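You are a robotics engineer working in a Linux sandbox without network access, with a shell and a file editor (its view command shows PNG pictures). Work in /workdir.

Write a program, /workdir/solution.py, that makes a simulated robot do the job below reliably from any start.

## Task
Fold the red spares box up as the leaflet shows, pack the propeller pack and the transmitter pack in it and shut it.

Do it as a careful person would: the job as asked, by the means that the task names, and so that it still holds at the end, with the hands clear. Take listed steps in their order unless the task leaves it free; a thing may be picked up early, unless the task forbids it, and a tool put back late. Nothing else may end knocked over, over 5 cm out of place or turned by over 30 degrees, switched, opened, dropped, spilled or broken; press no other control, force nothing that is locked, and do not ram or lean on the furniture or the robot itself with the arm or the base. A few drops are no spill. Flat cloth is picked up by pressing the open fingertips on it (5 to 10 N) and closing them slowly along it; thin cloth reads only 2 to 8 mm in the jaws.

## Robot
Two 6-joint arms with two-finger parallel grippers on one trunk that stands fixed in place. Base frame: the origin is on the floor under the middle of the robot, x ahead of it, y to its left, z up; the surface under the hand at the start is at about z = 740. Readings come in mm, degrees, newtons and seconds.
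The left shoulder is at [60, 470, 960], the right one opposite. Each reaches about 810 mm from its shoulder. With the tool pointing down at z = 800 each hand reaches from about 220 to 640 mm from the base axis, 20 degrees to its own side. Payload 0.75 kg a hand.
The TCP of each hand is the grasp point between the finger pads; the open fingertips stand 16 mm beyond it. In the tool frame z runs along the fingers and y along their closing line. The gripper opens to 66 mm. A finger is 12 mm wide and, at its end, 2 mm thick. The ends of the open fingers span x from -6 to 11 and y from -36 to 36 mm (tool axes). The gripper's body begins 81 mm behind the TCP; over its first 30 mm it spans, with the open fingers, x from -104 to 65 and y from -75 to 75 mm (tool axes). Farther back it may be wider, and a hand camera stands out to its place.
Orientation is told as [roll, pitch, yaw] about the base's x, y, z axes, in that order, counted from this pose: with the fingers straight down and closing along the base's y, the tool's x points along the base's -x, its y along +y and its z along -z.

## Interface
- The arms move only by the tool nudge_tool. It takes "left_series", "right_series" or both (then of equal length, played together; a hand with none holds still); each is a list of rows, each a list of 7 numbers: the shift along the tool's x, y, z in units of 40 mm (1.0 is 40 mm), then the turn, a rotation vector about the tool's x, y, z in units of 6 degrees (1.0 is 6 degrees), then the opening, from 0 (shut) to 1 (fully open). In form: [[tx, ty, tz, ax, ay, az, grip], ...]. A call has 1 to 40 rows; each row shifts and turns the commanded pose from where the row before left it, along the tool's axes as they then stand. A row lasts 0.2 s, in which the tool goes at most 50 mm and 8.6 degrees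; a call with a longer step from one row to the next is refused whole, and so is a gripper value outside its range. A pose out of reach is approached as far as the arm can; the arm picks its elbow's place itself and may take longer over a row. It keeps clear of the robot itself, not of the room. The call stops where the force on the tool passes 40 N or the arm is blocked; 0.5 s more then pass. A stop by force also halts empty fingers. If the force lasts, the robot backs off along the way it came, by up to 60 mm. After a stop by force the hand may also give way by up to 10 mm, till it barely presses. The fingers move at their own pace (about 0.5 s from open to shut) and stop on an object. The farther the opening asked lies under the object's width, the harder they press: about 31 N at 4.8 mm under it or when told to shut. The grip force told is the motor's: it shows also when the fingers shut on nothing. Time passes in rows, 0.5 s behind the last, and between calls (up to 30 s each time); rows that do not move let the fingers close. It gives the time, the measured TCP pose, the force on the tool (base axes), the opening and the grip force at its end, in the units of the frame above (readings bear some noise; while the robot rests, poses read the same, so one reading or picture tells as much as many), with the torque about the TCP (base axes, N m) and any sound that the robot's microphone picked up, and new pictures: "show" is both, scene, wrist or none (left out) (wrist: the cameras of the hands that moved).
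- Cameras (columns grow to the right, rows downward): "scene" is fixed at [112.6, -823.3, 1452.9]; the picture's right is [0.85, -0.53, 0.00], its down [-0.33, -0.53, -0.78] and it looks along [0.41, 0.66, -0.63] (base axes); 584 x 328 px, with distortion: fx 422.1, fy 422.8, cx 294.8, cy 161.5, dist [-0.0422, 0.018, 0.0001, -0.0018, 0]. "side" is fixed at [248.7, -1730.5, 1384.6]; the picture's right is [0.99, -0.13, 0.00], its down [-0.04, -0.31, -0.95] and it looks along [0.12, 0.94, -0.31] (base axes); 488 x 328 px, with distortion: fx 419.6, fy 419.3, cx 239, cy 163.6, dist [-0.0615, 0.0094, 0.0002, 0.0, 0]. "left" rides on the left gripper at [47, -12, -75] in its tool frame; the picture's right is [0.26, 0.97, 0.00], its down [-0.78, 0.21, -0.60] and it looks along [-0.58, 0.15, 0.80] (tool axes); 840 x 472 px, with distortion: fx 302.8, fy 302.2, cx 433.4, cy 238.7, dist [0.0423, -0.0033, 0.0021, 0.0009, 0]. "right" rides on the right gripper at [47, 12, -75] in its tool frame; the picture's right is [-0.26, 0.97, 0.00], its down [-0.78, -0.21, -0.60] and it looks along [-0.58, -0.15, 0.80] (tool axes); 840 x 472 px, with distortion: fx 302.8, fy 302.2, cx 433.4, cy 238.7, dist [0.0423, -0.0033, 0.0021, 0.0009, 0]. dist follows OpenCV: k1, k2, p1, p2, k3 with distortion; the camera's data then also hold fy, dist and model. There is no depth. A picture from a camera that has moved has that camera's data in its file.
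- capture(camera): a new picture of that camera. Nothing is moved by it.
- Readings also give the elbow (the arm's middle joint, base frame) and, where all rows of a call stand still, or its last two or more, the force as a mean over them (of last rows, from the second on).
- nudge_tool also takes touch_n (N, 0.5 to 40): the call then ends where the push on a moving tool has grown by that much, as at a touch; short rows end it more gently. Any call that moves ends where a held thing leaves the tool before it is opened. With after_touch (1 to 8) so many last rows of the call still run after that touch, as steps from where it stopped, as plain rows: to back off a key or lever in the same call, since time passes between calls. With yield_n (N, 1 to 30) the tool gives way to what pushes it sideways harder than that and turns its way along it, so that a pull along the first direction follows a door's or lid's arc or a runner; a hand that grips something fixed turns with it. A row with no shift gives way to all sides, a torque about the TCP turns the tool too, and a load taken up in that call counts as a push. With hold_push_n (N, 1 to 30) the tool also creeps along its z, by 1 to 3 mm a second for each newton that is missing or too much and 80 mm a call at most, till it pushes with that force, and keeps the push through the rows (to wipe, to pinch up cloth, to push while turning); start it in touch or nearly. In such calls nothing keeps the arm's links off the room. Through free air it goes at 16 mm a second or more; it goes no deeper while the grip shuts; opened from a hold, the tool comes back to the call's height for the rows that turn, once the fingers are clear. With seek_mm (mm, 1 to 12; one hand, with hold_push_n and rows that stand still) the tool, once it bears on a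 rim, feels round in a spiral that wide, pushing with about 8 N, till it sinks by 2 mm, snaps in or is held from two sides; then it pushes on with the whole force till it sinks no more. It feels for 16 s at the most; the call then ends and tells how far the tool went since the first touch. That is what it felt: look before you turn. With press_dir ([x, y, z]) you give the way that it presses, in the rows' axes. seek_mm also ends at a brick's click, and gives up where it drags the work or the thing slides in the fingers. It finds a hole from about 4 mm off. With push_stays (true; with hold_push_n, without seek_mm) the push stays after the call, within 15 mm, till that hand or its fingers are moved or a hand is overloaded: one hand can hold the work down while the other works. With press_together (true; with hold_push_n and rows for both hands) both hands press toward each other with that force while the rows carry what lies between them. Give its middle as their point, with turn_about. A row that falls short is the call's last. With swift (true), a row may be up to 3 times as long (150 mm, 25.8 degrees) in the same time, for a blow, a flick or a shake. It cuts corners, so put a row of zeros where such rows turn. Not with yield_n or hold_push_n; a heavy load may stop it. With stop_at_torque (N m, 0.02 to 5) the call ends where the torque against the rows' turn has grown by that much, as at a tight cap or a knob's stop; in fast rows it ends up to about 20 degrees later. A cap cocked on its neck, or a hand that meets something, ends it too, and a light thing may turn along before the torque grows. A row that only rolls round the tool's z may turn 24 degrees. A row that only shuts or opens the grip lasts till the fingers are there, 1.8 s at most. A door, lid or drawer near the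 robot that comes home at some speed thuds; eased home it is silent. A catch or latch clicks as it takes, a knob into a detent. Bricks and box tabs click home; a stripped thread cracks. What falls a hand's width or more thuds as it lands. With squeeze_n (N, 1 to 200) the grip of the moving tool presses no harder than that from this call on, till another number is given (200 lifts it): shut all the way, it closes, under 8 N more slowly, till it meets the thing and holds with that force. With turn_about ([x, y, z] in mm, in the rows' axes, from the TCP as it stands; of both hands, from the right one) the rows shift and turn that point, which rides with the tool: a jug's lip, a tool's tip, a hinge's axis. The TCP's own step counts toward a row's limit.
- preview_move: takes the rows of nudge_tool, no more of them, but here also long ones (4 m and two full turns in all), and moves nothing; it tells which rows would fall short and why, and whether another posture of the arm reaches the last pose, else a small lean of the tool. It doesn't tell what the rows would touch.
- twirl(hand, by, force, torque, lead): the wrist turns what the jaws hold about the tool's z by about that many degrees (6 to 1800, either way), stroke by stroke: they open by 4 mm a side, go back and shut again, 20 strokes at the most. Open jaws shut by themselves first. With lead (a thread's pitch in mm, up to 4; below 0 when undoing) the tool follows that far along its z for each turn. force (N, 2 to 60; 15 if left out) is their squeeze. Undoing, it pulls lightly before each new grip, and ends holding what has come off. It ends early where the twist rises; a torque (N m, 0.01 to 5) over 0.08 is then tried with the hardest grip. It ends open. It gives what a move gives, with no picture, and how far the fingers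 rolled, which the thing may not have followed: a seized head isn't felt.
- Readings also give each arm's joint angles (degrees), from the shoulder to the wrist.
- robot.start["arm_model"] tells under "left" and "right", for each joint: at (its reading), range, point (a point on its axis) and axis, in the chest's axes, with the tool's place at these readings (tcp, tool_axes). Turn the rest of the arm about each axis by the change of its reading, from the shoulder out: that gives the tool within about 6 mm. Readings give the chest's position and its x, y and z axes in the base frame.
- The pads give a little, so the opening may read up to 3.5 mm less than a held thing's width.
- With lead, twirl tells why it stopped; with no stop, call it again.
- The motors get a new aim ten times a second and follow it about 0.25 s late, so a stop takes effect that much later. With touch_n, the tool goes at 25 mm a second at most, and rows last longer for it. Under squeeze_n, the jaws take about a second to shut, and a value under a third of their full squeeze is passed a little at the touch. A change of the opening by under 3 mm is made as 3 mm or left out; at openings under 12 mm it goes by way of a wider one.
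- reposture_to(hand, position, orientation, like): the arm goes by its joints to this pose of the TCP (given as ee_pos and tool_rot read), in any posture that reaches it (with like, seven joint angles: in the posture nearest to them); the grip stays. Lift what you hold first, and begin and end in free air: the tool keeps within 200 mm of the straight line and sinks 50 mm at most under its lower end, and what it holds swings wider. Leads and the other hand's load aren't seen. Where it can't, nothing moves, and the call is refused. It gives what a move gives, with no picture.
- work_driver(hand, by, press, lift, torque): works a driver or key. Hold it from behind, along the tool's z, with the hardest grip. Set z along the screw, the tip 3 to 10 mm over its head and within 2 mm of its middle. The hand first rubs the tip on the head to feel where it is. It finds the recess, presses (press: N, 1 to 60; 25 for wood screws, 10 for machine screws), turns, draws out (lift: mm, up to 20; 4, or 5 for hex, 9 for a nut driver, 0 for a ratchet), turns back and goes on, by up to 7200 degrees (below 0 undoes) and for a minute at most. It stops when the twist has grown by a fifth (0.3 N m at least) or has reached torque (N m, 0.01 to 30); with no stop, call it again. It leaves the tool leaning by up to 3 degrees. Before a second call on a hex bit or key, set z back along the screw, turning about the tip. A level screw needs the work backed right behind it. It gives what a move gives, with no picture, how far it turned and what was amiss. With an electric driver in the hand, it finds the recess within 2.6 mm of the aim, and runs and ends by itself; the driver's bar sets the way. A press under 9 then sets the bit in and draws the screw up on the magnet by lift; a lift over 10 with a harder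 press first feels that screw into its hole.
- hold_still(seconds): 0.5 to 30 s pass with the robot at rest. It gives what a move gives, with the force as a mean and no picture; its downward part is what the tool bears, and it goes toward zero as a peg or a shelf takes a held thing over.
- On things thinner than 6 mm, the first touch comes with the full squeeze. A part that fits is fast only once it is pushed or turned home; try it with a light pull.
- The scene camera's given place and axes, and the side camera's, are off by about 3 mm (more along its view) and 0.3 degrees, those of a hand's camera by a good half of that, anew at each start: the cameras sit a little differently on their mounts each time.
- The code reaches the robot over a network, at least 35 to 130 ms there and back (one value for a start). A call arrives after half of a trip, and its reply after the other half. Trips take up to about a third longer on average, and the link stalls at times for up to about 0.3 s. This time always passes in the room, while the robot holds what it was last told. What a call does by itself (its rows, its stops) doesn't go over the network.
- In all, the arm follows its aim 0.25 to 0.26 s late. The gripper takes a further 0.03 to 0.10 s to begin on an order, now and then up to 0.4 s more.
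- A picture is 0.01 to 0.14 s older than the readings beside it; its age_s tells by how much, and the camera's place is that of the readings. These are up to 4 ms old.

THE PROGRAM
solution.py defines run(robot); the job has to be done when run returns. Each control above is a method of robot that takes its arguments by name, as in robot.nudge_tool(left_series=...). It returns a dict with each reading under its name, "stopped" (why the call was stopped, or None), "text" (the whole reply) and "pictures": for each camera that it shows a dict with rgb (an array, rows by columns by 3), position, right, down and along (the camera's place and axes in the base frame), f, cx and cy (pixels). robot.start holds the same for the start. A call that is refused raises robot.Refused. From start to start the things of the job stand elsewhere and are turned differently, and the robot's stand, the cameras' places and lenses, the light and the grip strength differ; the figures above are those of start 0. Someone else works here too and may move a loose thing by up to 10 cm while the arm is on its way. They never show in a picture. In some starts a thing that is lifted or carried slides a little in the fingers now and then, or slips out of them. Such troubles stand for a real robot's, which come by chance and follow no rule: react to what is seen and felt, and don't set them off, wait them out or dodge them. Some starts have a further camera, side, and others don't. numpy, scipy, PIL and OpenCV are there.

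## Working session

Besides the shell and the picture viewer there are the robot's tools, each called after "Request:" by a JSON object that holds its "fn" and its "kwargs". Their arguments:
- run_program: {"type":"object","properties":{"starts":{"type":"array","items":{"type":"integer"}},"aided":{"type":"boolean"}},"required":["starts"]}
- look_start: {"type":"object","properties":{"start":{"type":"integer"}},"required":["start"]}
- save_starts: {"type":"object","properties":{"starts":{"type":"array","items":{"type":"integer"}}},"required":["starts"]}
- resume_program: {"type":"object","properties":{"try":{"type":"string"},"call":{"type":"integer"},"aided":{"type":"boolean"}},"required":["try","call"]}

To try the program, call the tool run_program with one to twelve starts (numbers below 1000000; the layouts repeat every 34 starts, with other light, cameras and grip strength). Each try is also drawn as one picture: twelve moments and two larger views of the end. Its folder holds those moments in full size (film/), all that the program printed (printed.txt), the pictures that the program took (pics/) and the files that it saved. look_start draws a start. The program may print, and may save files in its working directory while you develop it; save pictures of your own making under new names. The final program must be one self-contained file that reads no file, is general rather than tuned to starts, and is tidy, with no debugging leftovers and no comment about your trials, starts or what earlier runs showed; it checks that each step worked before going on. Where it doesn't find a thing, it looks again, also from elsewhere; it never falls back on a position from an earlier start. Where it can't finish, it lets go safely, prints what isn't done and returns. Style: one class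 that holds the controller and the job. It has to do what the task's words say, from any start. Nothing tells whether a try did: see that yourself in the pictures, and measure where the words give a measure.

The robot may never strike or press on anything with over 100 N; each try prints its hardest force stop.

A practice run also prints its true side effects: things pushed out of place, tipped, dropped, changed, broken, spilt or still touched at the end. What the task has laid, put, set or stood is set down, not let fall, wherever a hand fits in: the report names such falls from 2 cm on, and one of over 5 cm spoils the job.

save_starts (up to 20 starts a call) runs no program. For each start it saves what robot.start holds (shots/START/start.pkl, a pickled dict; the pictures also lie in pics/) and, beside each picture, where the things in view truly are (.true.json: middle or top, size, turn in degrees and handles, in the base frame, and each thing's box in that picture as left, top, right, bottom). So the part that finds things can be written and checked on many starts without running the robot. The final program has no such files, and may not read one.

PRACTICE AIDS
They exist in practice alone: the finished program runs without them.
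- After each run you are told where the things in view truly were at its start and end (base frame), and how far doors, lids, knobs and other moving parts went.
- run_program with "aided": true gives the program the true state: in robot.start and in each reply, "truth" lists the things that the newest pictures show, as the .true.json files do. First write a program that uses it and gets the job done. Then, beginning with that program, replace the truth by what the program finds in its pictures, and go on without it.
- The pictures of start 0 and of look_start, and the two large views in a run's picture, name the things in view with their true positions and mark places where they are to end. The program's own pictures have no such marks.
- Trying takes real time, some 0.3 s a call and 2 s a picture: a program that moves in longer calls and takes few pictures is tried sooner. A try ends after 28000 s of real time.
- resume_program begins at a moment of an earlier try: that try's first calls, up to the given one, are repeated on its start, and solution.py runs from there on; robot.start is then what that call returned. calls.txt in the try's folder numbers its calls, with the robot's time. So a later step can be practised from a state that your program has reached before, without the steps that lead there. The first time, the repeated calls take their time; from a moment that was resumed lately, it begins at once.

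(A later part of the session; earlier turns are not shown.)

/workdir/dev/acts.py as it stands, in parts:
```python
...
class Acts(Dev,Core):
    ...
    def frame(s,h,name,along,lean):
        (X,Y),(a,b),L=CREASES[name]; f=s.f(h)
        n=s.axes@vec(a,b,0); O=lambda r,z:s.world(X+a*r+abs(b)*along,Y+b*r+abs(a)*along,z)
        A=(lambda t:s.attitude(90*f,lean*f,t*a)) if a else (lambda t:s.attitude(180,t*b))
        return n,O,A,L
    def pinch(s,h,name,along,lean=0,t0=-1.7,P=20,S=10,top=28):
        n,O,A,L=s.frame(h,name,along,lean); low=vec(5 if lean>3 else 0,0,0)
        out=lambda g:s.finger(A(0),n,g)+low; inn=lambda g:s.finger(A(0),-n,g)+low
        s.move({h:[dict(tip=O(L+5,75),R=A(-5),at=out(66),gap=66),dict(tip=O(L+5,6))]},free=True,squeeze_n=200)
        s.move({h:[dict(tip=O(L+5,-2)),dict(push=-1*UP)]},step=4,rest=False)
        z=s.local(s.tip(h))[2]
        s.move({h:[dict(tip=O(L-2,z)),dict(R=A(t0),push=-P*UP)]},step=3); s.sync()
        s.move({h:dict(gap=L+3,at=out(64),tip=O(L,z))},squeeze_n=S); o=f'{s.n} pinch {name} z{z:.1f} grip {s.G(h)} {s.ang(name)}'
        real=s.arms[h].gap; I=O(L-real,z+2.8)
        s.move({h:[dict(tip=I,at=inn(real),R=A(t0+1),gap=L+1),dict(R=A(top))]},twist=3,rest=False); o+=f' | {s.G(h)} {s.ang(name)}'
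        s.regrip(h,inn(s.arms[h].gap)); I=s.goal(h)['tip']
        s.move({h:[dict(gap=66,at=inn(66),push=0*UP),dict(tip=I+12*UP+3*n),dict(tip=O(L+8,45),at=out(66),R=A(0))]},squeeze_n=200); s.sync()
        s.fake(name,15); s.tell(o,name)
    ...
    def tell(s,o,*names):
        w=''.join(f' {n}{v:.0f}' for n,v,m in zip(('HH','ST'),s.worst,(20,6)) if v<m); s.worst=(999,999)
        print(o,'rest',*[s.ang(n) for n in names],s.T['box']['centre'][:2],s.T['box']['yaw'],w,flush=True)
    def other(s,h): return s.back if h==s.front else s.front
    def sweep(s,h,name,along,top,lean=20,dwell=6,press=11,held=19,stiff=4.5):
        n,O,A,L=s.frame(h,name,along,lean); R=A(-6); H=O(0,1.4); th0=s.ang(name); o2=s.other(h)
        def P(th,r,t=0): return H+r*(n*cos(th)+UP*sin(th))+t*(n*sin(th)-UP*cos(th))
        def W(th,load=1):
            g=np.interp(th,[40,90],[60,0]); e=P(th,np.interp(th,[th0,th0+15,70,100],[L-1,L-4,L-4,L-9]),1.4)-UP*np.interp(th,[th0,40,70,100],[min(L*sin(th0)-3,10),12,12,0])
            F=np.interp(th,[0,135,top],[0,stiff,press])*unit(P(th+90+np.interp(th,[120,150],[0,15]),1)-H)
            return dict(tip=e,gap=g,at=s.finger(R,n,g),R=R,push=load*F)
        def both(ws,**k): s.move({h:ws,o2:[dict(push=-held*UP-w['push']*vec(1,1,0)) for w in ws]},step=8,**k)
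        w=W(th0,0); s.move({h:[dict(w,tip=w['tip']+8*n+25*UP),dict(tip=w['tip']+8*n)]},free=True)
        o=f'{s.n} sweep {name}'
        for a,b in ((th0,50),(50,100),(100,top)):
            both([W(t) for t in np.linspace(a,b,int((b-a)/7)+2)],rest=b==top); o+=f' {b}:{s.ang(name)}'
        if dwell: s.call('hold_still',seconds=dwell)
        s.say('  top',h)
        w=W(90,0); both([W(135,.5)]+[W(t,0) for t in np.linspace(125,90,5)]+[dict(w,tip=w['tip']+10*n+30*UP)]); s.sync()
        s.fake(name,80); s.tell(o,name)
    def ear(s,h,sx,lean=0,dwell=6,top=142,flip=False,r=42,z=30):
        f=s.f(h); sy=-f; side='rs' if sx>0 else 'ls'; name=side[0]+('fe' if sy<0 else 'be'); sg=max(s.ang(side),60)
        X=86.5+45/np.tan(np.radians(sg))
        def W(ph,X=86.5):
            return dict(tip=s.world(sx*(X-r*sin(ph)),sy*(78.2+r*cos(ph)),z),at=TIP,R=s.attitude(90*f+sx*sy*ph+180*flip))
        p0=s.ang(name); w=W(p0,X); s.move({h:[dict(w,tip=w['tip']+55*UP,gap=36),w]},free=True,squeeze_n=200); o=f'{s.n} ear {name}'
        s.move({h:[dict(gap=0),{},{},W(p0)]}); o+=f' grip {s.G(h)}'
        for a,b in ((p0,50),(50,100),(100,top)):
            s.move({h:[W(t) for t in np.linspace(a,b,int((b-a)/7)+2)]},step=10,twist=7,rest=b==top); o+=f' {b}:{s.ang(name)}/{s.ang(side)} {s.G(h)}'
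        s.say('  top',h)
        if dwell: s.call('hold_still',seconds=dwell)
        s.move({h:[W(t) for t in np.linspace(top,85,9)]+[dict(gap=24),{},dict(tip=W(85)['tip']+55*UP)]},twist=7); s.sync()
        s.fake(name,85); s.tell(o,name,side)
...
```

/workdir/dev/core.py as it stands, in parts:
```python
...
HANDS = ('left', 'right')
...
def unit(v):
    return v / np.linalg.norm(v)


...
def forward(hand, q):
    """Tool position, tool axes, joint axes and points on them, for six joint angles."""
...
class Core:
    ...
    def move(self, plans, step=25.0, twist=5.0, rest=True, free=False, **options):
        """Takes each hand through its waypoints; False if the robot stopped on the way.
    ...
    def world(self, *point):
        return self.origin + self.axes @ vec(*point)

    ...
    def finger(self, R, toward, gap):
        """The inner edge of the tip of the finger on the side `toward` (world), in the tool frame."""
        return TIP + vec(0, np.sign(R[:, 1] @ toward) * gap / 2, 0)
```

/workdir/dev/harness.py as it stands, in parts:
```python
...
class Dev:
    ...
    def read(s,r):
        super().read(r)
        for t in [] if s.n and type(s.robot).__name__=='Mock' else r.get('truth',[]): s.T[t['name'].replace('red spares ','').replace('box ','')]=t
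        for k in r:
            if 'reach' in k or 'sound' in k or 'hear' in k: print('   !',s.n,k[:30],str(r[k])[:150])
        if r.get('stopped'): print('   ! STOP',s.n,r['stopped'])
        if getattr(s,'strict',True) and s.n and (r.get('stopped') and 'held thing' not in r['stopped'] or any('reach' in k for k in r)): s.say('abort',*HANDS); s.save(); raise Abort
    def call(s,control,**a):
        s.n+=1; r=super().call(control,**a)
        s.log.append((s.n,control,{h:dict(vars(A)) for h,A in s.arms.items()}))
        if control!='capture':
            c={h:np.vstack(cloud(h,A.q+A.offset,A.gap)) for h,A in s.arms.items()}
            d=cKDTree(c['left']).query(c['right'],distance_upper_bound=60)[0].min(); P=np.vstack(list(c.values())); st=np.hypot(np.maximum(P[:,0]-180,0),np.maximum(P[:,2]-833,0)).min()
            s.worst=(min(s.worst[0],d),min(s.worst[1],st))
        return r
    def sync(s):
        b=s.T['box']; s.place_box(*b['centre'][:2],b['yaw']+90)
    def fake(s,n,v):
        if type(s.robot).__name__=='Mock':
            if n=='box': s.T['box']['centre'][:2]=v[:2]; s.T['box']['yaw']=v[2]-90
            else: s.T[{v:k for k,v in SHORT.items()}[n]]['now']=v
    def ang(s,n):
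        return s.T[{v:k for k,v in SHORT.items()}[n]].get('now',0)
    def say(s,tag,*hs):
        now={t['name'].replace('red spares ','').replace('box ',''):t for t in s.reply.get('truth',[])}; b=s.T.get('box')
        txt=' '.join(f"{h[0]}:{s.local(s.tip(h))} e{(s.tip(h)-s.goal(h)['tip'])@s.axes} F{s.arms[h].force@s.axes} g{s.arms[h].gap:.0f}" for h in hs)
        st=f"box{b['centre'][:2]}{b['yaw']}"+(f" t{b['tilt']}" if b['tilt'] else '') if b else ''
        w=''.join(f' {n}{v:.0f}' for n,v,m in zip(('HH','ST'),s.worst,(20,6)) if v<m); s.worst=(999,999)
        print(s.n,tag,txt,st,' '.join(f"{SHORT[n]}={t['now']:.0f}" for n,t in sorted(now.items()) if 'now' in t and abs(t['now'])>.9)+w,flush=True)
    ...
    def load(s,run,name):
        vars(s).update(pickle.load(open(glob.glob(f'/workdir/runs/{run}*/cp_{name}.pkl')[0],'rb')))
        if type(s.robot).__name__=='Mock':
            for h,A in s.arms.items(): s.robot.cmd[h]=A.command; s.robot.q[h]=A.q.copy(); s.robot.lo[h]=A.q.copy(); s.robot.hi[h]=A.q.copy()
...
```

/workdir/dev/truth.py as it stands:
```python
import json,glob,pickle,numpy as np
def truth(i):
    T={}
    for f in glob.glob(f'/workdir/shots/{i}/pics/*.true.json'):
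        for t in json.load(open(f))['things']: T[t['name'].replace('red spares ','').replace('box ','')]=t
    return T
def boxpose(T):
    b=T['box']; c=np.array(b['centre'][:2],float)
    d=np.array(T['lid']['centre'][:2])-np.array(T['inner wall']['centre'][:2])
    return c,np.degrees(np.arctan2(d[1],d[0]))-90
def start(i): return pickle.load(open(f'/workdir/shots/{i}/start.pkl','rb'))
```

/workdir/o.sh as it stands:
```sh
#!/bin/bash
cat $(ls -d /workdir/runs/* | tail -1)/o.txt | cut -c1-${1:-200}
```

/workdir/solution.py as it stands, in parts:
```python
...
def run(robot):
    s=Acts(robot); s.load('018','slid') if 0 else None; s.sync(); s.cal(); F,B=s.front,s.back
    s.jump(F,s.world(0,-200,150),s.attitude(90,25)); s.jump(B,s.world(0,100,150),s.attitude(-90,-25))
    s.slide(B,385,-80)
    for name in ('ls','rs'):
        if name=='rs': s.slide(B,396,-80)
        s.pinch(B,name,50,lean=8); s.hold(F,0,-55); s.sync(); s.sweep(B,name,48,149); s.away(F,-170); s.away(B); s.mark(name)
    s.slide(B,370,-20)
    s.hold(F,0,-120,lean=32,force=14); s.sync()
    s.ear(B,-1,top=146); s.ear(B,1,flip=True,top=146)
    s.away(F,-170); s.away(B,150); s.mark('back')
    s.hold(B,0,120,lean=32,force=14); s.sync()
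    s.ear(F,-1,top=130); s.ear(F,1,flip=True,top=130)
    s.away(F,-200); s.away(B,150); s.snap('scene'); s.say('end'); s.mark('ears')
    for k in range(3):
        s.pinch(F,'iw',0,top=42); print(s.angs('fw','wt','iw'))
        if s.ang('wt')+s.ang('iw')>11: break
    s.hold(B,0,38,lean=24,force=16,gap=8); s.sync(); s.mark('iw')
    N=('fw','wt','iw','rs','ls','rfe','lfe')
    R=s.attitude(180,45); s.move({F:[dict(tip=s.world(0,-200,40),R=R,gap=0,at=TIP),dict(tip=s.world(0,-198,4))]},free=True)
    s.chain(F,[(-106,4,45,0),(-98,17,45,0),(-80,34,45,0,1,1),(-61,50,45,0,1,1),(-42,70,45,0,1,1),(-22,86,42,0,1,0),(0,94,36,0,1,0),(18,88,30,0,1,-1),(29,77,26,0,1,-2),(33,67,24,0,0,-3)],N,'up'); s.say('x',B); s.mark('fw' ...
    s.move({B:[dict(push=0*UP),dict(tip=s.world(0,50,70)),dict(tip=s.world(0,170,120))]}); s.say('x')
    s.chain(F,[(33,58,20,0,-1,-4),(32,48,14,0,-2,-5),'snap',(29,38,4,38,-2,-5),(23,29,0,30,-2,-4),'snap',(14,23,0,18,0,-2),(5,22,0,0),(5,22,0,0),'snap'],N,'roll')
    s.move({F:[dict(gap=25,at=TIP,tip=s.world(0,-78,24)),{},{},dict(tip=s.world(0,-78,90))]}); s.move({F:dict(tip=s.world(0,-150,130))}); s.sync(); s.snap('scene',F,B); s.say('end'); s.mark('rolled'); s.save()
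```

Request:
{"fn": "run_program", "kwargs": {"starts": [17], "aided": true}}

```text
start 17: the program ran to its end; ended at 279 s after 91 calls; force stops 1, the hardest at 40 N; side effects: kit box front is still touched; picture: runs/034_start17/film.png
truly, at the start (base frame, mm): red spares box middle [361.0, -15.0, 741.0], turned 180.0 degrees; propeller pack middle [392.0, 272.0, 749.0], turned -150.0 degrees; red spares box inside top [361.0, -17.0, 743.0], turned 180.0 degrees; transmitter pack middle [654.0, 157.0, 749.0], turned 97.0 degrees; red spares box right side middle [249.0, -15.0, 741.0], turned to 0.0 degrees (shut 90.0, open 0.0); red spares box right back ear middle [249.0, -122.0, 741.0], turned to 0.0 degrees (shut 90.0, open 0.0); red spares box back wall middle [361.0, -122.0, 741.0], turned to -0.0 degrees (shut 90.0, open 0.0); red spares box right front ear middle [249.0, 93.0, 741.0], turned to -0.0 degrees (shut 90.0, open 0.0); red spares box front wall middle [361.0, 92.0, 741.0], turned to -0.0 degrees (shut 90.0, open 0.0); red spares box right lid wing middle [259.0, -227.0, 741.0], turned to 0.0 degrees (shut 90.0, open 0.0); red spares box lid middle [361.0, -224.0, 741.0], turned to 0.0 degrees (shut 90.0, open 0.0); red spares box wall top middle [361.0, 121.0, 741.0], turned to -0.0 degrees (shut 90.0, open 0.0); red spares box left side middle [473.0, -15.0, 741.0], turned to 0.0 degrees (shut 90.0, open 0.0); red spares box left back ear middle [473.0, -122.0, 741.0], turned to 0.0 degrees (shut 90.0, open 0.0); red spares box inner wall middle [361.0, 150.0, 741.0], turned to -0.0 degrees (shut 90.0, open 0.0); red spares box left front ear middle [473.0, 92.0, 741.0], turned to -0.0 degrees (shut 90.0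, open 0.0)
truly, at the end (base frame, mm): red spares box middle [369.0, -19.0, 742.0], turned -180.0 degrees; propeller pack middle [392.0, 272.0, 749.0], turned -150.0 degrees; red spares box inside top [369.0, -20.0, 743.0], turned -180.0 degrees; transmitter pack middle [654.0, 157.0, 749.0], turned 97.0 degrees; red spares box wall top middle [369.0, 118.0, 742.0], turned to 4.7 degrees (shut 90.0, open 0.0); red spares box inner wall middle [369.0, 145.0, 749.0], turned to 10.6 degrees (shut 90.0, open 0.0); red spares box front wall middle [369.0, 89.0, 741.0], turned to -0.1 degrees (shut 90.0, open 0.0); red spares box left front ear middle [433.0, 67.0, 772.0], turned to 75.5 degrees (shut 90.0, open 0.0); red spares box right front ear middle [300.0, 67.0, 776.0], turned to 76.3 degrees (shut 90.0, open 0.0); red spares box right back ear middle [300.0, -99.0, 776.0], turned to 85.8 degrees (shut 90.0, open 0.0); red spares box left back ear middle [433.0, -99.0, 772.0], turned to 86.5 degrees (shut 90.0, open 0.0); red spares box back wall middle [369.0, -126.0, 742.0], turned to -0.0 degrees (shut 90.0, open 0.0); red spares box lid middle [369.0, -228.0, 741.0], turned to 0.0 degrees (shut 90.0, open 0.0); red spares box left side middle [461.0, -19.0, 767.0], turned to 78.5 degrees (shut 90.0, open 0.0); red spares box right side middle [274.0, -19.0, 765.0], turned to 69.0 degrees (shut 90.0, open 0.0); red spares box right lid wing middle [268.0, -231.0, 742.0], turned to 0.2 degrees (shut 90.0, open 0.0)
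truly, parts that move: red spares box right side turns from 90 (shut) to 0 (open) degrees: 0 at the start, 0 to 118.4 on the way, 69 at the end; red spares box right back ear turns from 90 (shut) to 0 (open) degrees: 0 at the start, 0 to 145.9 on the way, 85.8 at the end; red spares box back wall turns from 90 (shut) to 0 (open) degrees: -0 at the start, -1.7 to 0.6 on the way, -0 at the end; red spares box right front ear turns from 90 (shut) to 0 (open) degrees: -0 at the start, -0 to 130.4 on the way, 76.3 at the end; red spares box front wall turns from 90 (shut) to 0 (open) degrees: -0 at the start, -0.2 to 2.3 on the way, -0.1 at the end; red spares box right lid wing turns from 90 (shut) to 0 (open) degrees: 0 at the start, 0 to 0.3 on the way, 0.2 at the end; red spares box lid turns from 90 (shut) to 0 (open) degrees: 0 at the start, -0.7 to 0.8 on the way, 0 at the end; red spares box wall top turns from 90 (shut) to 0 (open) degrees: -0 at the start, -0 to 18 on the way, 4.7 at the end
```

```bash
cd /workdir && ./o.sh 190 | grep -v "top [rl]:"
```

```text
5 slid r:[-3.1 28.1  1.8] e[ 4.4  0.2 -0.2] F[2.9 1.  4.8] g66 box[378.0, -72.0]179.0 
6 slid r:[-3.7 31.2  1.8] e[ 3.8  2.3 -0.2] F[4.1 1.2 7.2] g66 box[385.0, -79.0]179.0 
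11 pinch ls z-1.7 grip 63.5/7.9 0.1 | 53.5/0.1 7.3 rest 7.3 [379.0, -82.0] 178.0 
16 sweep ls 50:34.3 100:84.8 149:132.2 rest 82.5 [376.0, -83.0] 177.0 
== ls at call 23
26 slid r:[ 2.3 19.8  1.7] e[ 1.7 -0.2 -0.3] F[-0.5  0.2  9.4] g66 box[397.0, -80.0]178.0 ls=73 rfe=1 wt=1
31 pinch rs z-1.1 grip 59.8/9.1 0.0 | 55.5/8.9 34.4 rest 10.9 [397.0, -81.0] 178.0 
36 sweep rs 50:29.7 100:82.0 149:118.2 rest 81.2 [390.0, -90.0] 179.0 
== rs at call 43
46 slid r:[ 1.  16.7  1.5] e[-2.9  4.7 -0.5] F[0.8 6.1 7.5] g66 box[373.0, -28.0]179.0 ls=73 rs=67
47 slid r:[ 1.5 16.2  1.3] e[-2.5  4.2 -0.7] F[0.5 4.4 8.8] g66 box[370.0, -20.0]180.0 ls=73 rs=67
51 ear lbe grip 2.0/32.8 50:49.5/90.1 1.8/32.9 100:100.1/90.1 1.8/32.6 146:146.6/89.9 1.8/32.6 rest 86.6 78.3 [370.0, -18.0] -180.0 
58 ear rbe grip 1.8/32.9 50:50.8/90.3 2.0/32.8 100:100.7/90.6 1.8/33.0 146:145.9/91.4 2.0/32.8 rest 86.0 68.9 [370.0, -18.0] -180.0 
== back at call 66
69 ear lfe grip 1.8/32.7 50:49.2/90.0 1.8/32.9 100:98.9/89.9 1.8/33.1 130:128.9/89.9 1.8/32.1 rest 75.6 78.5 [370.0, -18.0] 180.0 
76 ear rfe grip 2.0/33.1 50:51.3/90.8 1.8/32.9 100:100.8/91.0 1.8/33.1 130:130.4/91.8 2.0/33.0 rest 76.4 69.0 [369.0, -18.0] -180.0 
85 end  box[369.0, -18.0]-180.0 lbe=86 lfe=76 rbe=86 rfe=76
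== ears at call 85
   ! STOP 91 stopped in row 2 (left hand): the force on the tool passed its limit at 40 N (the readings are from after the stop); the commanded pose is now the measured one
91 abort l:[  -2.3 -175.1   47.2] e[-2.3 20.4  2.2] F[-3.9  9.3  4.6] g58 r:[  0.8 147.2 130.7] e[-0.2 -1.8  0.7] F[-2.7 -1.   1.6] g50 box[369.0, -19.0]-180.0 iw=11 lbe=86 lfe=76 ls=78 rbe=
```

```bash
cd /workdir && ./o.sh 190 | grep "top [rl]:" | head -2; python3 -c "
import sys,pickle; sys.path.insert(0,'dev')
from harness import *
L=pickle.load(open('runs/034_start17/log.pkl','rb'))
for n,c,A in L[14:21]+L[34:41]+L[-4:]:
    o=''
    for h in HANDS:
        a=A[h]; p,R=forward(h,a['q']+a['offset'])[:2]; g,Q=forward(h,a['aim']+a['offset'])[:2]; t=p+R@a['at']; o+=f' {h[0]} {t} e{t-(g+Q@a[\"at\"])} F{a[\"force\"]} P{a[\"push\"]}'
    print(n,o)
"
```

```text
20   top r:[-48.1  49.6  33.4] e[3.  1.6 9.1] F[ 3.1  5.1 19.7] g6 box[373.0, -81.0]177.0 ls=134
40   top r:[51.9 43.3 35.4] e[ 0.9 -4.7 11. ] F[ 9.7  7.6 21.8] g9 box[407.0, -76.0]-178.0 ls=73 rs=118
15  l [381.7 -27.5 745.3] e[ 0.8 -0.5  3.3] F[  9.7 -12.7  13. ] P[ -0.  -0. -19.] r [ 523.3 -136.5  786.1] e[-0.6 -0.4  1.1] F[ 4.   2.  -0.8] P[0. 0. 0.]
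16  l [381.4 -27.1 745.3] e[ 0.5 -0.1  3.3] F[  8.7 -11.5  13.3] P[ -0.  -0. -19.] r [ 518.8 -135.3  744.2] e[-1.9 -1.3  1.3] F[-4.8 -2.8  0. ] P[-0.  0.  0.]
17  l [379.9 -28.  745.7] e[-1.  -1.   3.7] F[-0.8  0.4 20.8] P[  1.3  -0.  -19. ] r [ 500.3 -137.6  765.3] e[ 6.1 -4.5  0.6] F[ 6.   0.2 -6.4] P[-1.3  0.   1.1]
18  l [379.4 -27.9 745.5] e[-1.6 -0.9  3.5] F[-5.4  5.1 24.7] P[  3.3  -0.1 -19. ] r [ 460.8 -135.2  785.7] e[ 4.  -3.4  2.5] F[14.8  4.6 -1.8] P[-3.3  0.1 -0.6]
19  l [379.6 -27.8 745.4] e[-1.3 -0.8  3.4] F[ 2.2 -6.4 14.1] P[  3.1  -0.1 -19. ] r [ 425.5 -132.9  774.3] e[-1.9 -2.1 10. ] F[-8.2 -9.5 19.3] P[ -3.1   0.1 -10.5]
20  l [379.6 -27.5 745.1] e[-1.3 -0.5  3.1] F[ 0.1 -5.3 14.9] P[  3.1  -0.1 -19. ] r [ 424.3 -132.2  773.4] e[-3.  -1.5  9.1] F[-3.3 -5.  19.7] P[ -3.1   0.1 -10.5]
21  l [381.6 -29.4 750.3] e[ 0.7 -2.3  8.3] F[ 6.9 -7.1 19.3] P[  0.  -0. -19.] r [ 466.6 -131.6  802.4] e[-7.5  0.8 -8.9] F[-5.5  0.4 -8.5] P[-0.  0.  0.]
35  l [399.3 -27.7 745.4] e[ 0.3 -1.7  3.4] F[ 10.5 -13.8  13.2] P[ -0.  -0. -19.] r [ 250.5 -123.8  784.9] e[ 0.8  1.1 -0.1] F[1.5 0.5 0.4] P[0. 0. 0.]
36  l [399.  -27.4 745.4] e[ 0.1 -1.4  3.4] F[  9.3 -12.1  14.1] P[ -0.  -0. -19.] r [ 253.  -125.4  743.1] e[ 0.7 -0.4  0.3] F[ 2.2  2.3 -1.4] P[ 0. -0.  0.]
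37  l [401.  -26.1 745.4] e[ 2.  -0.1  3.4] F[ 4.5 -3.5 21.7] P[ -1.3   0.  -19. ] r [ 270.6 -126.3  759.7] e[-7.9 -0.5 -4.9] F[-11.2  -3.6  -5.4] P[ 1.3 -0.   1.1]
38  l [403.9 -23.5 745.6] e[5.  2.5 3.6] F[ 7.2 -1.8 21. ] P[ -3.3   0.1 -19. ] r [ 316.7 -125.1  781.2] e[ 0.9  2.  -2. ] F[-5.6 -2.7 -1.6] P[ 3.3 -0.1 -0.6]
39  l [403.8 -23.1 745.6] e[4.9 2.9 3.6] F[ 15.3 -12.9  12.7] P[ -3.1   0.1 -19. ] r [ 344.1 -123.9  775.5] e[-1.2  4.2 11.1] F[-13.1  -8.2  22.7] P[  3.1  -0.1 -10.5]
40  l [403.  -21.7 745.4] e[4.1 4.3 3.4] F[11.4 -7.8 15.2] P[ -3.1   0.1 -19. ] r [ 344.6 -123.5  775.4] e[-0.7  4.7 11. ] F[-10.   -7.3  21.8] P[  3.1  -0.1 -10.5]
41  l [387.7 -34.6 750.3] e[-11.2  -8.6   8.3] F[-2.6 -5.4 20.2] P[ -0.   0. -19.] r [ 297.9 -130.6  794.6] e[ -0.5  -4.1 -16.7] F[ 10.   10.3 -19.4] P[ 0. -0.  0.]
87  l [370.1 174.5 741.4] e[1.1 0.  3.4] F[-2.   3.3 14.9] P[ 0.  0. -1.] r [ 369.  -166.8  870.1] e[0.  1.2 0.1] F[-0.1  0.1 -1. ] P[0. 0. 0.]
88  l [370.6 173.4 742.3] e[1.6 5.9 0.9] F[-2.1  8.1 17.8] P[ -0.  -0. -20.] r [ 369.1 -166.7  870.3] e[0.1 1.3 0.3] F[ 0.6  1.1 -0.7] P[0. 0. 0.]
89  l [370.4 170.7 741.9] e[0.4 2.2 0.4] F[-1.6  6.2 18.3] P[ -0.  -0. -20.] r [ 369.1 -166.7  870.4] e[0.1 1.3 0.4] F[ 1.3  0.9 -0.8] P[0. 0. 0.]
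90  l [372.3 106.7 743.7] e[ 2.3 -0.3 -0.5] F[-8.4 15.8 24.5] P[  0.   0. -20.] r [ 369.2 -166.6  870.6] e[0.2 1.4 0.6] F[ 0.9 -0.2 -0.3] P[0. 0. 0.]
```

```bash
cd /workdir && python3 - <<'E'
t=open('dev/acts.py').read()
t=t.replace("g=np.interp(th,[40,90],[60,0])","g=np.interp(th,[40,90],[60,26])")
t=t.replace("s.move({h:[dict(gap=66,at=inn(66),push=0*UP),dict(tip=I+12*UP+3*n)","s.move({h:[dict(push=-2*UP),dict(gap=66,at=inn(66),push=0*UP),{},dict(tip=I+12*UP+3*n)")
open('dev/acts.py','w').write(t)
t=open('solution.py').read()
t=t.replace("s.load('018','slid') if 0 else None; ","")
open('solution.py','w').write(t)
E
```

```text
(no output)
```

Request:
{"fn": "run_program", "kwargs": {"starts": [17], "aided": true}}

```text
start 17: the program ran to its end; ended at 325 s after 121 calls; force stops 0; side effects: none; picture: runs/035_start17/film.png
truly, at the start (base frame, mm): red spares box middle [361.0, -15.0, 741.0], turned 180.0 degrees; propeller pack middle [392.0, 272.0, 749.0], turned -150.0 degrees; red spares box inside top [361.0, -17.0, 743.0], turned 180.0 degrees; transmitter pack middle [654.0, 157.0, 749.0], turned 97.0 degrees; red spares box right side middle [249.0, -15.0, 741.0], turned to 0.0 degrees (shut 90.0, open 0.0); red spares box right back ear middle [249.0, -122.0, 741.0], turned to 0.0 degrees (shut 90.0, open 0.0); red spares box back wall middle [361.0, -122.0, 741.0], turned to -0.0 degrees (shut 90.0, open 0.0); red spares box right front ear middle [249.0, 93.0, 741.0], turned to -0.0 degrees (shut 90.0, open 0.0); red spares box front wall middle [361.0, 92.0, 741.0], turned to -0.0 degrees (shut 90.0, open 0.0); red spares box right lid wing middle [259.0, -227.0, 741.0], turned to 0.0 degrees (shut 90.0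, open 0.0); red spares box lid middle [361.0, -224.0, 741.0], turned to 0.0 degrees (shut 90.0, open 0.0); red spares box wall top middle [361.0, 121.0, 741.0], turned to -0.0 degrees (shut 90.0, open 0.0); red spares box left side middle [473.0, -15.0, 741.0], turned to 0.0 degrees (shut 90.0, open 0.0); red spares box left back ear middle [473.0, -122.0, 741.0], turned to 0.0 degrees (shut 90.0, open 0.0); red spares box inner wall middle [361.0, 150.0, 741.0], turned to -0.0 degrees (shut 90.0, open 0.0); red spares box left front ear middle [473.0, 92.0, 741.0], turned to -0.0 degrees (shut 90.0, open 0.0)
truly, at the end (base frame, mm): red spares box middle [365.0, 39.0, 741.0], turned -179.0 degrees; propeller pack middle [395.0, 259.0, 749.0], turned -149.0 degrees; red spares box inside top [365.0, 37.0, 743.0], turned -179.0 degrees; transmitter pack middle [654.0, 157.0, 749.0], turned 97.0 degrees; red spares box inner wall middle [363.0, 143.0, 808.0], turned to 57.7 degrees (shut 90.0, open 0.0); red spares box wall top middle [363.0, 155.0, 784.0], turned to 14.0 degrees (shut 90.0, open 0.0); red spares box front wall middle [363.0, 137.0, 761.0], turned to 50.5 degrees (shut 90.0, open 0.0); red spares box left front ear middle [424.0, 122.0, 770.0], turned to 82.6 degrees (shut 90.0, open 0.0); red spares box right front ear middle [303.0, 120.0, 770.0], turned to 81.9 degrees (shut 90.0, open 0.0); red spares box lid middle [369.0, -170.0, 741.0], turned to 0.0 degrees (shut 90.0, open 0.0); red spares box lid flap middle [371.0, -268.0, 742.0], turned to 0.0 degrees (shut 90.0, open 0.0); red spares box left side middle [454.0, 41.0, 767.0], turned to 84.3 degrees (shut 90.0, open 0.0); red spares box left lid wing middle [471.0, -172.0, 742.0],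 turned to 0.1 degrees (shut 90.0, open 0.0); red spares box right lid wing middle [267.0, -175.0, 742.0], turned to 0.1 degrees (shut 90.0, open 0.0); red spares box right side middle [276.0, 38.0, 767.0], turned to 83.4 degrees (shut 90.0, open 0.0); red spares box back wall middle [367.0, -68.0, 741.0], turned to 0.0 degrees (shut 90.0, open 0.0)
truly, parts that move: red spares box right side turns from 90 (shut) to 0 (open) degrees: 0 at the start, 0 to 141.9 on the way, 83.4 at the end; red spares box right back ear turns from 90 (shut) to 0 (open) degrees: 0 at the start, -16 to 145.7 on the way, 85.2 at the end; red spares box back wall turns from 90 (shut) to 0 (open) degrees: -0 at the start, -0.3 to 0.5 on the way, 0 at the end; red spares box right front ear turns from 90 (shut) to 0 (open) degrees: -0 at the start, -16.1 to 130 on the way, 81.9 at the end; red spares box front wall turns from 90 (shut) to 0 (open) degrees: -0 at the start, -0.2 to 91.4 on the way, 50.5 at the end; red spares box right lid wing turns from 90 (shut) to 0 (open) degrees: 0 at the start, 0 to 0.1 on the way, 0.1 at the end; red spares box lid turns from 90 (shut) to 0 (open) degrees: 0 at the start, -0.1 to 0.5 on the way, 0 at the end; red spares box wall top turns from 90 (shut) to 0 (open) degrees: -0 at the start, -0 to 30.7 on the way, 14 at the end
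```

```bash
cd /workdir && ./o.sh 170 | grep -v "slid\|  up \|top [rl].*e="
```

```text
11 pinch ls z-1.7 grip 64.8/8.3 0.1 | 52.0/0.1 12.1 rest 12.1 [375.0, -81.0] 178.0 
16 sweep ls 50:42.8 100:98.1 149:144.1 rest 85.1 [374.0, -81.0] 178.0 
== ls at call 23
32 pinch rs z-1.3 grip 59.8/8.7 0.0 | 55.2/8.4 34.3 rest 12.3 [401.0, -79.0] 176.0 
37 sweep rs 50:31.8 100:88.3 149:141.9 rest 83.3 [408.0, -78.0] 178.0 
== rs at call 44
52 ear lbe grip 1.8/33.0 50:50.1/90.4 1.8/33.2 100:99.8/90.2 1.8/33.4 146:147.2/89.9 1.8/33.1 rest 86.5 85.4 [369.0, -17.0] -179.0 
59 ear rbe grip 1.8/32.7 50:50.2/90.0 1.8/33.2 100:100.1/90.1 1.8/32.0 146:145.7/90.4 1.8/32.8 rest 85.9 83.6 [368.0, -17.0] -179.0 
== back at call 67
70 ear lfe grip 1.8/33.5 50:49.2/90.0 1.8/32.7 100:98.8/90.1 1.8/32.6 130:128.4/90.1 1.8/33.0 rest 75.4 85.7 [369.0, -16.0] -179.0 
77 ear rfe grip 1.8/33.3 50:49.9/90.1 1.8/33.0 100:99.6/90.2 1.8/33.5 130:129.9/90.3 1.8/33.4 rest 76.2 83.8 [369.0, -16.0] -179.0 
86 end  box[369.0, -16.0]-179.0 lbe=86 lfe=75 rbe=86 rfe=76
== ears at call 86
90 pinch iw z1.4 grip 60.8/9.0 -0.2 | 54.5/7.8 26.4 rest 7.6 [369.0, -19.0] -179.0 
-0/6/8
== iw at call 94
  96 up (-106, 4, 45, 0) 0/6/8/84/86/76/75 e [ 0.2 -0.3  0.3] 0.0/25.7 [0. 0.]
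  97 up (-98, 17, 45, 0) -0/11/13/84/86/76/75 e [ 0.9 -2.4 -3. ] 0.0/25.5 [0. 1.]
  98 up (-80, 34, 45, 0) 1/26/28/84/86/76/75 e [-1.7 -1.9 -0.5] 0.0/25.8 [0. 2.]
  99 up (-61, 50, 45, 0) 17/27/27/84/86/76/75 e [-1.1 -2.6 -1.8] 0.0/26.1 [0. 2.]
  100 up (-42, 70, 45, 0) 40/24/22/82/82/77/77 e [-1.1 -1.7 -0.7] 0.0/25.8 [0. 2.]
  101 up (-22, 86, 42, 0) 60/16/15/79/79/82/82 e [-0.8 -4.3 -4.7] 0.0/26.3 [0. 2.]
  102 up (0, 94, 36, 0) 76/17/16/78/79/86/86 e [-0.1 -0.8 -1.4] 0.0/25.5 [0. 2.]
  103 up (18, 88, 30, 0) 86/20/18/78/79/89/89 e [-1.2  0.1  0.9] 0.0/26.2 [0. 2.]
  104 up (29, 77, 26, 0) 91/26/25/78/79/95/95 e [-0.7  0.8  2.5] 0.0/26.2 [0. 2.]
  105 up (33, 67, 24, 0) 91/29/37/78/79/96/96 e [-0.8  1.3  5.3] 0.0/25.5 [0. 2.]
105 x r:[ 0.9 38.7  1.5] e[ 2.   2.6 -0.5] F[-3.3 -3.1  9.5] g7 box[368.0, -23.0]-179.0 fw=91 iw=37 lbe=86 lfe=96 ls=79 rbe=86 rfe=96 rs=78 wt=29 HH14
== fw at call 105
106 x  box[368.0, -25.0]-179.0 fw=91 iw=38 lbe=86 lfe=95 ls=79 rbe=86 rfe=95 rs=78 wt=31
  107 roll (33, 58, 20, 0) 87/28/64/79/79/89/89 e [-0.6  0.3  3.3] 0.0/25.0 [0.1 3. ]
  108 roll (32, 48, 14, 0) 89/20/82/80/80/90/90 e [-0.6  2.2  7.9] 0.0/25.9 [0.1 3. ]
  110 roll (29, 38, 4, 38) 89/18/94/81/81/89/89 e [-0.6 10.1 16.9] 36.8/0.0 [  0.5 -29. ]
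  111 roll (23, 29, 0, 30) 89/21/98/82/82/89/89 e [-0.6  7.7 19.9] 29.5/0.1 [  0.5 -29. ]
  113 roll (14, 23, 0, 18) 91/23/101/83/83/92/92 e [-1.6  9.7 18.9] 17.5/0.1 [ -0.5 -29. ]
  114 roll (5, 22, 0, 0) 90/26/105/84/84/91/91 e [-1.7  5.2  9.4] 0.0/24.6 [ -0.5 -29. ]
  115 roll (5, 22, 0, 0) 90/28/106/84/84/92/92 e [-1.7  4.4  7.6] 0.0/24.9 [ -0.5 -29. ]
121 end  box[365.0, 39.0]-179.0 fw=50 iw=58 lfe=83 ls=84 rfe=82 rs=83 wt=14
== rolled at call 121
```

```bash
cd /workdir && python3 - <<'E'
t=open('dev/acts.py').read()
t=t.replace("""        if dwell: s.call('hold_still',seconds=dwell)
        s.say('  top',h)
        w=W(90,0)""","""        w=W(top)
        for k in range(3):
            high=(s.tip(h)-w['tip'])[2]
            if high<1 or np.linalg.norm(w['push'])>20: break
            w['push']=w['push']+min(high,4)*unit(w['push']); both([w]); o+=f' +{high:.1f}:{s.ang(name)}'
        if dwell: s.call('hold_still',seconds=dwell)
        o+=f' e{(s.tip(h)-w["tip"])@s.axes} {s.ang(name)}'
        w=W(90,0)""")
t=t.replace("flip=False,r=42,z=30","flip=False,r=46,z=33").replace("tip=w['tip']+55*UP,gap=36","tip=w['tip']+55*UP,gap=44").replace("        s.say('  top',h)\n","")
open('dev/acts.py','w').write(t)
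t=open('solution.py').read()
t=t.replace("48,149)","48,152,press=13)").replace("top=146","top=149").replace("top=130","top=152")
a=t.index("(18,88,30,0,1,-1)"); b=t.index("],N,'up')")
t=t[:a]+"(18,88,30,20,1,-1),(29,77,24,44,1,-2),(33,66,18,46,0,-3)"+t[b:]
a=t.index("(33,58,20,0,-1,-4)"); b=t.index("],N,'roll')")
t=t[:a]+"(33,56,12,42,0,-4),(32,46,6,38,0,-4),(28,36,2,33,0,-4),'snap',(21,28,0,25,0,-3),(13,23,0,16,0,-2),'snap',(5,22,0,0),(5,22,0,0),'snap'"+t[b:]
open('solution.py','w').write(t)
E
```

```text
(no output)
```

Request:
{"fn": "run_program", "kwargs": {"starts": [17], "aided": true}}

```text
start 17: the program ran to its end; ended at 338 s after 123 calls; force stops 0; side effects: kit box front is still touched; kit box inner is still touched; picture: runs/036_start17/film.png
truly, at the start (base frame, mm): red spares box middle [361.0, -15.0, 741.0], turned 180.0 degrees; propeller pack middle [392.0, 272.0, 749.0], turned -150.0 degrees; red spares box inside top [361.0, -17.0, 743.0], turned 180.0 degrees; transmitter pack middle [654.0, 157.0, 749.0], turned 97.0 degrees; red spares box right side middle [249.0, -15.0, 741.0], turned to 0.0 degrees (shut 90.0, open 0.0); red spares box right back ear middle [249.0, -122.0, 741.0], turned to 0.0 degrees (shut 90.0, open 0.0); red spares box back wall middle [361.0, -122.0, 741.0], turned to -0.0 degrees (shut 90.0, open 0.0); red spares box right front ear middle [249.0, 93.0, 741.0], turned to -0.0 degrees (shut 90.0, open 0.0); red spares box front wall middle [361.0, 92.0, 741.0], turned to -0.0 degrees (shut 90.0, open 0.0); red spares box right lid wing middle [259.0, -227.0, 741.0], turned to 0.0 degrees (shut 90.0, open 0.0); red spares box lid middle [361.0, -224.0, 741.0], turned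 to 0.0 degrees (shut 90.0, open 0.0); red spares box wall top middle [361.0, 121.0, 741.0], turned to -0.0 degrees (shut 90.0, open 0.0); red spares box left side middle [473.0, -15.0, 741.0], turned to 0.0 degrees (shut 90.0, open 0.0); red spares box left back ear middle [473.0, -122.0, 741.0], turned to 0.0 degrees (shut 90.0, open 0.0); red spares box inner wall middle [361.0, 150.0, 741.0], turned to -0.0 degrees (shut 90.0, open 0.0); red spares box left front ear middle [473.0, 92.0, 741.0], turned to -0.0 degrees (shut 90.0, open 0.0)
truly, at the end (base frame, mm): red spares box middle [370.0, 66.0, 820.0], turned -177.0 degrees; propeller pack middle [396.0, 261.0, 749.0], turned -147.0 degrees; red spares box inside top [370.0, 64.0, 821.0], turned -177.0 degrees; transmitter pack middle [654.0, 157.0, 749.0], turned 97.0 degrees; red spares box wall top middle [367.0, 129.0, 894.0], turned to 33.1 degrees (shut 90.0, open 0.0); red spares box inner wall middle [367.0, 118.0, 873.0], turned to 111.3 degrees (shut 90.0, open 0.0); red spares box front wall middle [367.0, 138.0, 868.0], turned to 88.1 degrees (shut 90.0, open 0.0); red spares box left front ear middle [424.0, 137.0, 866.0], turned to 89.5 degrees (shut 90.0, open 0.0); red spares box right front ear middle [308.0, 131.0, 868.0], turned to 89.4 degrees (shut 90.0, open 0.0); red spares box left side middle [456.0, 63.0, 845.0], turned to 90.4 degrees (shut 90.0, open 0.0); red spares box right side middle [283.0, 55.0, 845.0], turned to 87.2 degrees (shut 90.0, open 0.0); red spares box lid middle [379.0, -136.0, 768.0], turned to 1.7 degrees (shut 90.0, open 0.0); red spares box lid flap middle [384.0, -231.0, 746.0], turned to 0.5 degrees (shut 90.0, open 0.0); red spares box left lid wing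 middle [481.0, -135.0, 767.0], turned to 0.1 degrees (shut 90.0, open 0.0); red spares box right lid wing middle [278.0, -144.0, 767.0], turned to 0.1 degrees (shut 90.0, open 0.0); red spares box left back ear middle [431.0, -14.0, 822.0], turned to 87.9 degrees (shut 90.0, open 0.0)
truly, parts that move: red spares box right side turns from 90 (shut) to 0 (open) degrees: 0 at the start, 0 to 139.6 on the way, 87.2 at the end; red spares box right back ear turns from 90 (shut) to 0 (open) degrees: 0 at the start, -10.2 to 148.7 on the way, 87.2 at the end; red spares box back wall turns from 90 (shut) to 0 (open) degrees: -0 at the start, -0.1 to 1.2 on the way, 1.2 at the end; red spares box right front ear turns from 90 (shut) to 0 (open) degrees: -0 at the start, -10.3 to 151.9 on the way, 89.4 at the end; red spares box front wall turns from 90 (shut) to 0 (open) degrees: -0 at the start, -0.2 to 90.5 on the way, 88.1 at the end; red spares box right lid wing turns from 90 (shut) to 0 (open) degrees: 0 at the start, 0 to 0.1 on the way, 0.1 at the end; red spares box lid turns from 90 (shut) to 0 (open) degrees: 0 at the start, -0.1 to 1.7 on the way, 1.7 at the end; red spares box wall top turns from 90 (shut) to 0 (open) degrees: -0 at the start, -0 to 48.7 on the way, 33.1 at the end
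```

```bash
cd /workdir && ./o.sh 170 | grep -v "slid\|  up \|top [rl].*e="
```

```text
11 pinch ls z-1.6 grip 64.8/8.5 0.2 | 56.0/0.1 17.9 rest 12.2 [374.0, -81.0] 178.0 
16 sweep ls 50:43.6 100:95.7 152:145.5 +5.1:149.9 +2.4:159.3 e[ 6.3  1.5 -4.4] 159.9 rest 94.6 [373.0, -82.0] 177.0  HH16
== ls at call 25
34 pinch rs z-1.0 grip 60.0/8.2 0.1 | 55.0/8.1 34.0 rest 12.1 [400.0, -79.0] 176.0 
39 sweep rs 50:28.3 100:82.0 152:139.2 e[ 3.1 -0.  -1.1] 139.6 rest 81.9 [409.0, -76.0] 179.0 
== rs at call 46
54 ear lbe grip 1.8/33.3 50:49.8/90.1 1.8/33.3 100:99.3/89.8 1.8/32.9 149:150.3/89.4 2.0/33.3 rest 88.3 90.3 [368.0, -19.0] -178.0  HH12
61 ear rbe grip 1.8/33.6 50:50.7/89.8 1.8/33.0 100:99.5/89.4 1.8/32.8 149:148.5/89.0 2.0/33.6 rest 87.7 82.1 [367.0, -19.0] -178.0 
== back at call 69
72 ear lfe grip 1.8/33.4 50:48.9/89.8 1.8/33.5 100:99.2/90.3 1.8/33.3 152:150.8/89.4 2.0/32.9 rest 89.0 90.3 [368.0, -19.0] -178.0 
79 ear rfe grip 1.8/32.7 50:49.6/90.2 1.8/33.1 100:99.9/90.4 1.8/33.0 152:151.9/91.3 2.0/33.0 rest 89.6 82.3 [368.0, -19.0] -178.0 
88 end  box[368.0, -19.0]-178.0 lbe=88 lfe=89 rbe=88 rfe=90
== ears at call 88
92 pinch iw z1.2 grip 60.5/9.2 -0.0 | 50.8/6.1 31.9 rest 10.9 [372.0, -25.0] -177.0 
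-0/4/11
== iw at call 96
  98 up (-106, 4, 45, 0) 0/4/11/82/92/90/86 e [ 1.1 -0.1 -1. ] 0.0/23.2 [0.1 1. ]
  99 up (-98, 17, 45, 0) 0/7/16/82/92/90/86 e [ 1.6 -2.9 -4.7] 0.0/23.7 [0.1 1. ]
  100 up (-80, 34, 45, 0) 1/18/35/82/92/90/86 e [-0.6 -3.4 -0.8] 0.0/23.8 [0.1 2. ]
  101 up (-61, 50, 45, 0) 18/19/35/82/91/89/86 e [-0.4 -2.9 -3.2] 0.0/23.1 [0.1 2. ]
  102 up (-42, 70, 45, 0) 42/16/29/82/90/89/87 e [-0.6 -1.9 -2.2] 0.0/23.4 [0.1 2. ]
  103 up (-22, 86, 42, 0) 60/14/26/82/90/89/88 e [-0.8 -1.9 -2.6] 0.0/23.9 [0.1 2. ]
  104 up (0, 94, 36, 0) 72/14/26/82/90/89/89 e [-0.9 -1.9 -1.3] 0.0/23.4 [0.1 2. ]
  105 up (18, 88, 30, 20) 85/15/28/82/90/89/89 e [-0.4 -0.8  1.1] 20.0/0.3 [0.1 2. ]
  106 up (29, 77, 24, 44) 90/20/36/82/90/92/90 e [0.1 1.4 2.6] 44.5/1.5 [0.1 2. ]
  107 up (33, 66, 18, 46) 89/24/55/82/90/90/90 e [-0.1  1.3  2. ] 44.5/1.7 [0.1 2. ]
107 x r:[ 0.7 40.1  1.6] e[ 0.6  1.1 -0.4] F[-2.2 -2.6 11.2] g8 box[372.0, -26.0]-178.0 fw=89 iw=55 lbe=88 lfe=90 ls=90 rbe=87 rfe=90 rs=82 wt=24 HH18
== fw at call 107
108 x  box[372.0, -26.0]-178.0 fw=89 iw=58 lbe=88 lfe=90 ls=90 rbe=87 rfe=90 rs=82 wt=24
  109 roll (33, 56, 12, 42) 86/24/82/82/90/90/89 e [-0.1 -2.  -1.3] 41.8/1.6 [0.1 1. ]
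  110 roll (32, 46, 6, 38) 89/24/98/83/90/90/90 e [-0.2 -1.8 -0.8] 39.0/0.4 [0.1 1. ]
  111 roll (28, 36, 2, 33) 90/24/103/83/90/92/90 e [-0.1  1.1  5.9] 32.8/0.6 [0. 0.]
  113 roll (21, 28, 0, 25) 90/23/112/84/90/91/90 e [-0.   3.1 10.2] 26.5/10.6 [-0.1 -1. ]
  114 roll (13, 23, 0, 16) 90/28/117/85/90/90/90 e [-1.   4.2 14.8] 20.5/29.2 [-1.   0.1]
  116 roll (5, 22, 0, 0) 90/36/126/87/90/90/90 e [-2.4  3.  14.2] 13.2/32.1 [-1.9  2.1]
  117 roll (5, 22, 0, 0) 90/48/124/87/90/90/90 e [-3.   2.2 12.6] 10.0/23.0 [-2.8  3.2]
123 end  box[370.0, 66.0]-177.0 t16 fw=88 iw=111 lbe=88 lfe=90 ls=90 lid=2 rfe=89 rs=87 wt=33
== rolled at call 123
```

```bash
cd /workdir && python3 - <<'E'
t=open('dev/acts.py').read()
a=t.index('    def sweep'); b=t.index('    def ear')
t=t[:a]+'''    def arc(s,h,name,along,lean):
        n,O,A,L=s.frame(h,name,along,lean); H=O(0,1.4)
        return n,A,L,(lambda th,r,t=1.4: H+r*(n*cos(th)+UP*sin(th))+t*(n*sin(th)-UP*cos(th))),(lambda th:UP*cos(th)-n*sin(th))
    def both(s,h,ws,held=19,**k): s.move({h:ws,s.other(h):[dict(push=-held*UP-w['push']*vec(1,1,0)) for w in ws]},step=8,**k)
    def sweep(s,h,name,along,top=105,lean=20,stiff=4.5):
        n,A,L,P,T=s.arc(h,name,along,lean); R=A(-6); th0=s.ang(name)
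        def W(th,load=1):
            g=np.interp(th,[40,90],[60,30]); e=P(th,np.interp(th,[th0,th0+15,70,100],[L-1,L-4,L-4,L-9]))-UP*np.interp(th,[th0,40,70,100],[min(L*sin(th0)-3,10),12,12,0])
            return dict(tip=e,gap=g,at=s.finger(R,n,g),R=R,push=load*stiff*th/135*T(th))
        w=W(th0,0); s.move({h:[dict(w,tip=w['tip']+8*n+25*UP),dict(tip=w['tip']+8*n)]},free=True)
        o=f'{s.n} sweep {name}'
        for a,b in ((th0,50),(50,top)):
            s.both(h,[W(t) for t in np.linspace(a,b,int((b-a)/7)+2)],rest=b==top); o+=f' {b}:{s.ang(name)}'
        w=W(70,0); s.both(h,[W(90,0),w,dict(w,tip=w['tip']+12*n+40*UP)]); s.sync()
        s.fake(name,55); s.tell(o,name)
    def crease(s,h,name,along,top,press,lean=20,stiff=4.5,dwell=6):
        n,A,L,P,T=s.arc(h,name,along,lean); R=A(-6); th0=s.ang(name)
        def W(th,load=1): return dict(tip=P(th,L-10),gap=0,at=TIP,R=R,push=load*np.interp(th,[th0,135,top],[0,stiff,press])*T(th+np.interp(th,[120,150,180],[0,15,0])))
        w=W(th0-18,0); s.move({h:[dict(w,tip=w['tip']+45*UP),w]},free=True); o=f'{s.n} crease {name}'
        s.both(h,[W(t) for t in np.linspace(th0-10,top,14)]); o+=f' {s.ang(name)}'
        w=W(top)
        for k in range(3):
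            high=(s.tip(h)-w['tip'])[2]
            if high<1.5: break
            w['push']=w['push']-.6*min(high,5)*UP; s.both(h,[w]); o+=f' +{high:.1f}:{s.ang(name)}'
        s.call('hold_still',seconds=dwell); o+=f' e{(s.tip(h)-w["tip"])@s.axes} {s.ang(name)}'
        w=W(75,0); s.both(h,[W(135,.5)]+[W(t,0) for t in np.linspace(125,75,5)]+[dict(w,tip=w['tip']+10*n+40*UP)]); s.sync()
        s.fake(name,88); s.tell(o,name)
'''+t[b:]
open('dev/acts.py','w').write(t)
t=open('solution.py').read()
t=t.replace("s.sweep(B,name,48,152,press=13)","s.sweep(B,name,48); s.crease(B,name,48,152,12)").replace("-120,lean=32","-122,lean=36").replace("0,120,lean=32","0,122,lean=36")
a=t.index("(5,22,0,0),(5,22,0,0)"); b=t.index("],N,'roll')")
t=t[:a]+"(8,22,0,9,0,-4),(5,22,0,0,0,-6),(5,22,0,0,0,-12),'snap'"+t[b:]
t=t.replace("[dict(gap=25,at=TIP,tip=s.world(0,-78,24)),{},{},dict(tip=s.world(0,-78,90))]","[dict(push=0*UP),dict(gap=66,at=TIP,tip=s.world(0,-60,30)),{},{},dict(tip=s.world(0,-60,90))]")
open('solution.py','w').write(t)
E
python3 dev/mock.py 17 2>&1 | tail -4; grep 'HH[0-9]*\|ST[0-9]*' /tmp/mock/o.txt | cut -c1-150
```

```text
ok left [  24.    9.   43.  -26.   28. -118.] [ 63.  67. 123.  87. 101. 147.]
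ok right [  30.    8.   59.  -33.   10. -128.] [ 62.  54. 127.  79.  80. 144.]
```

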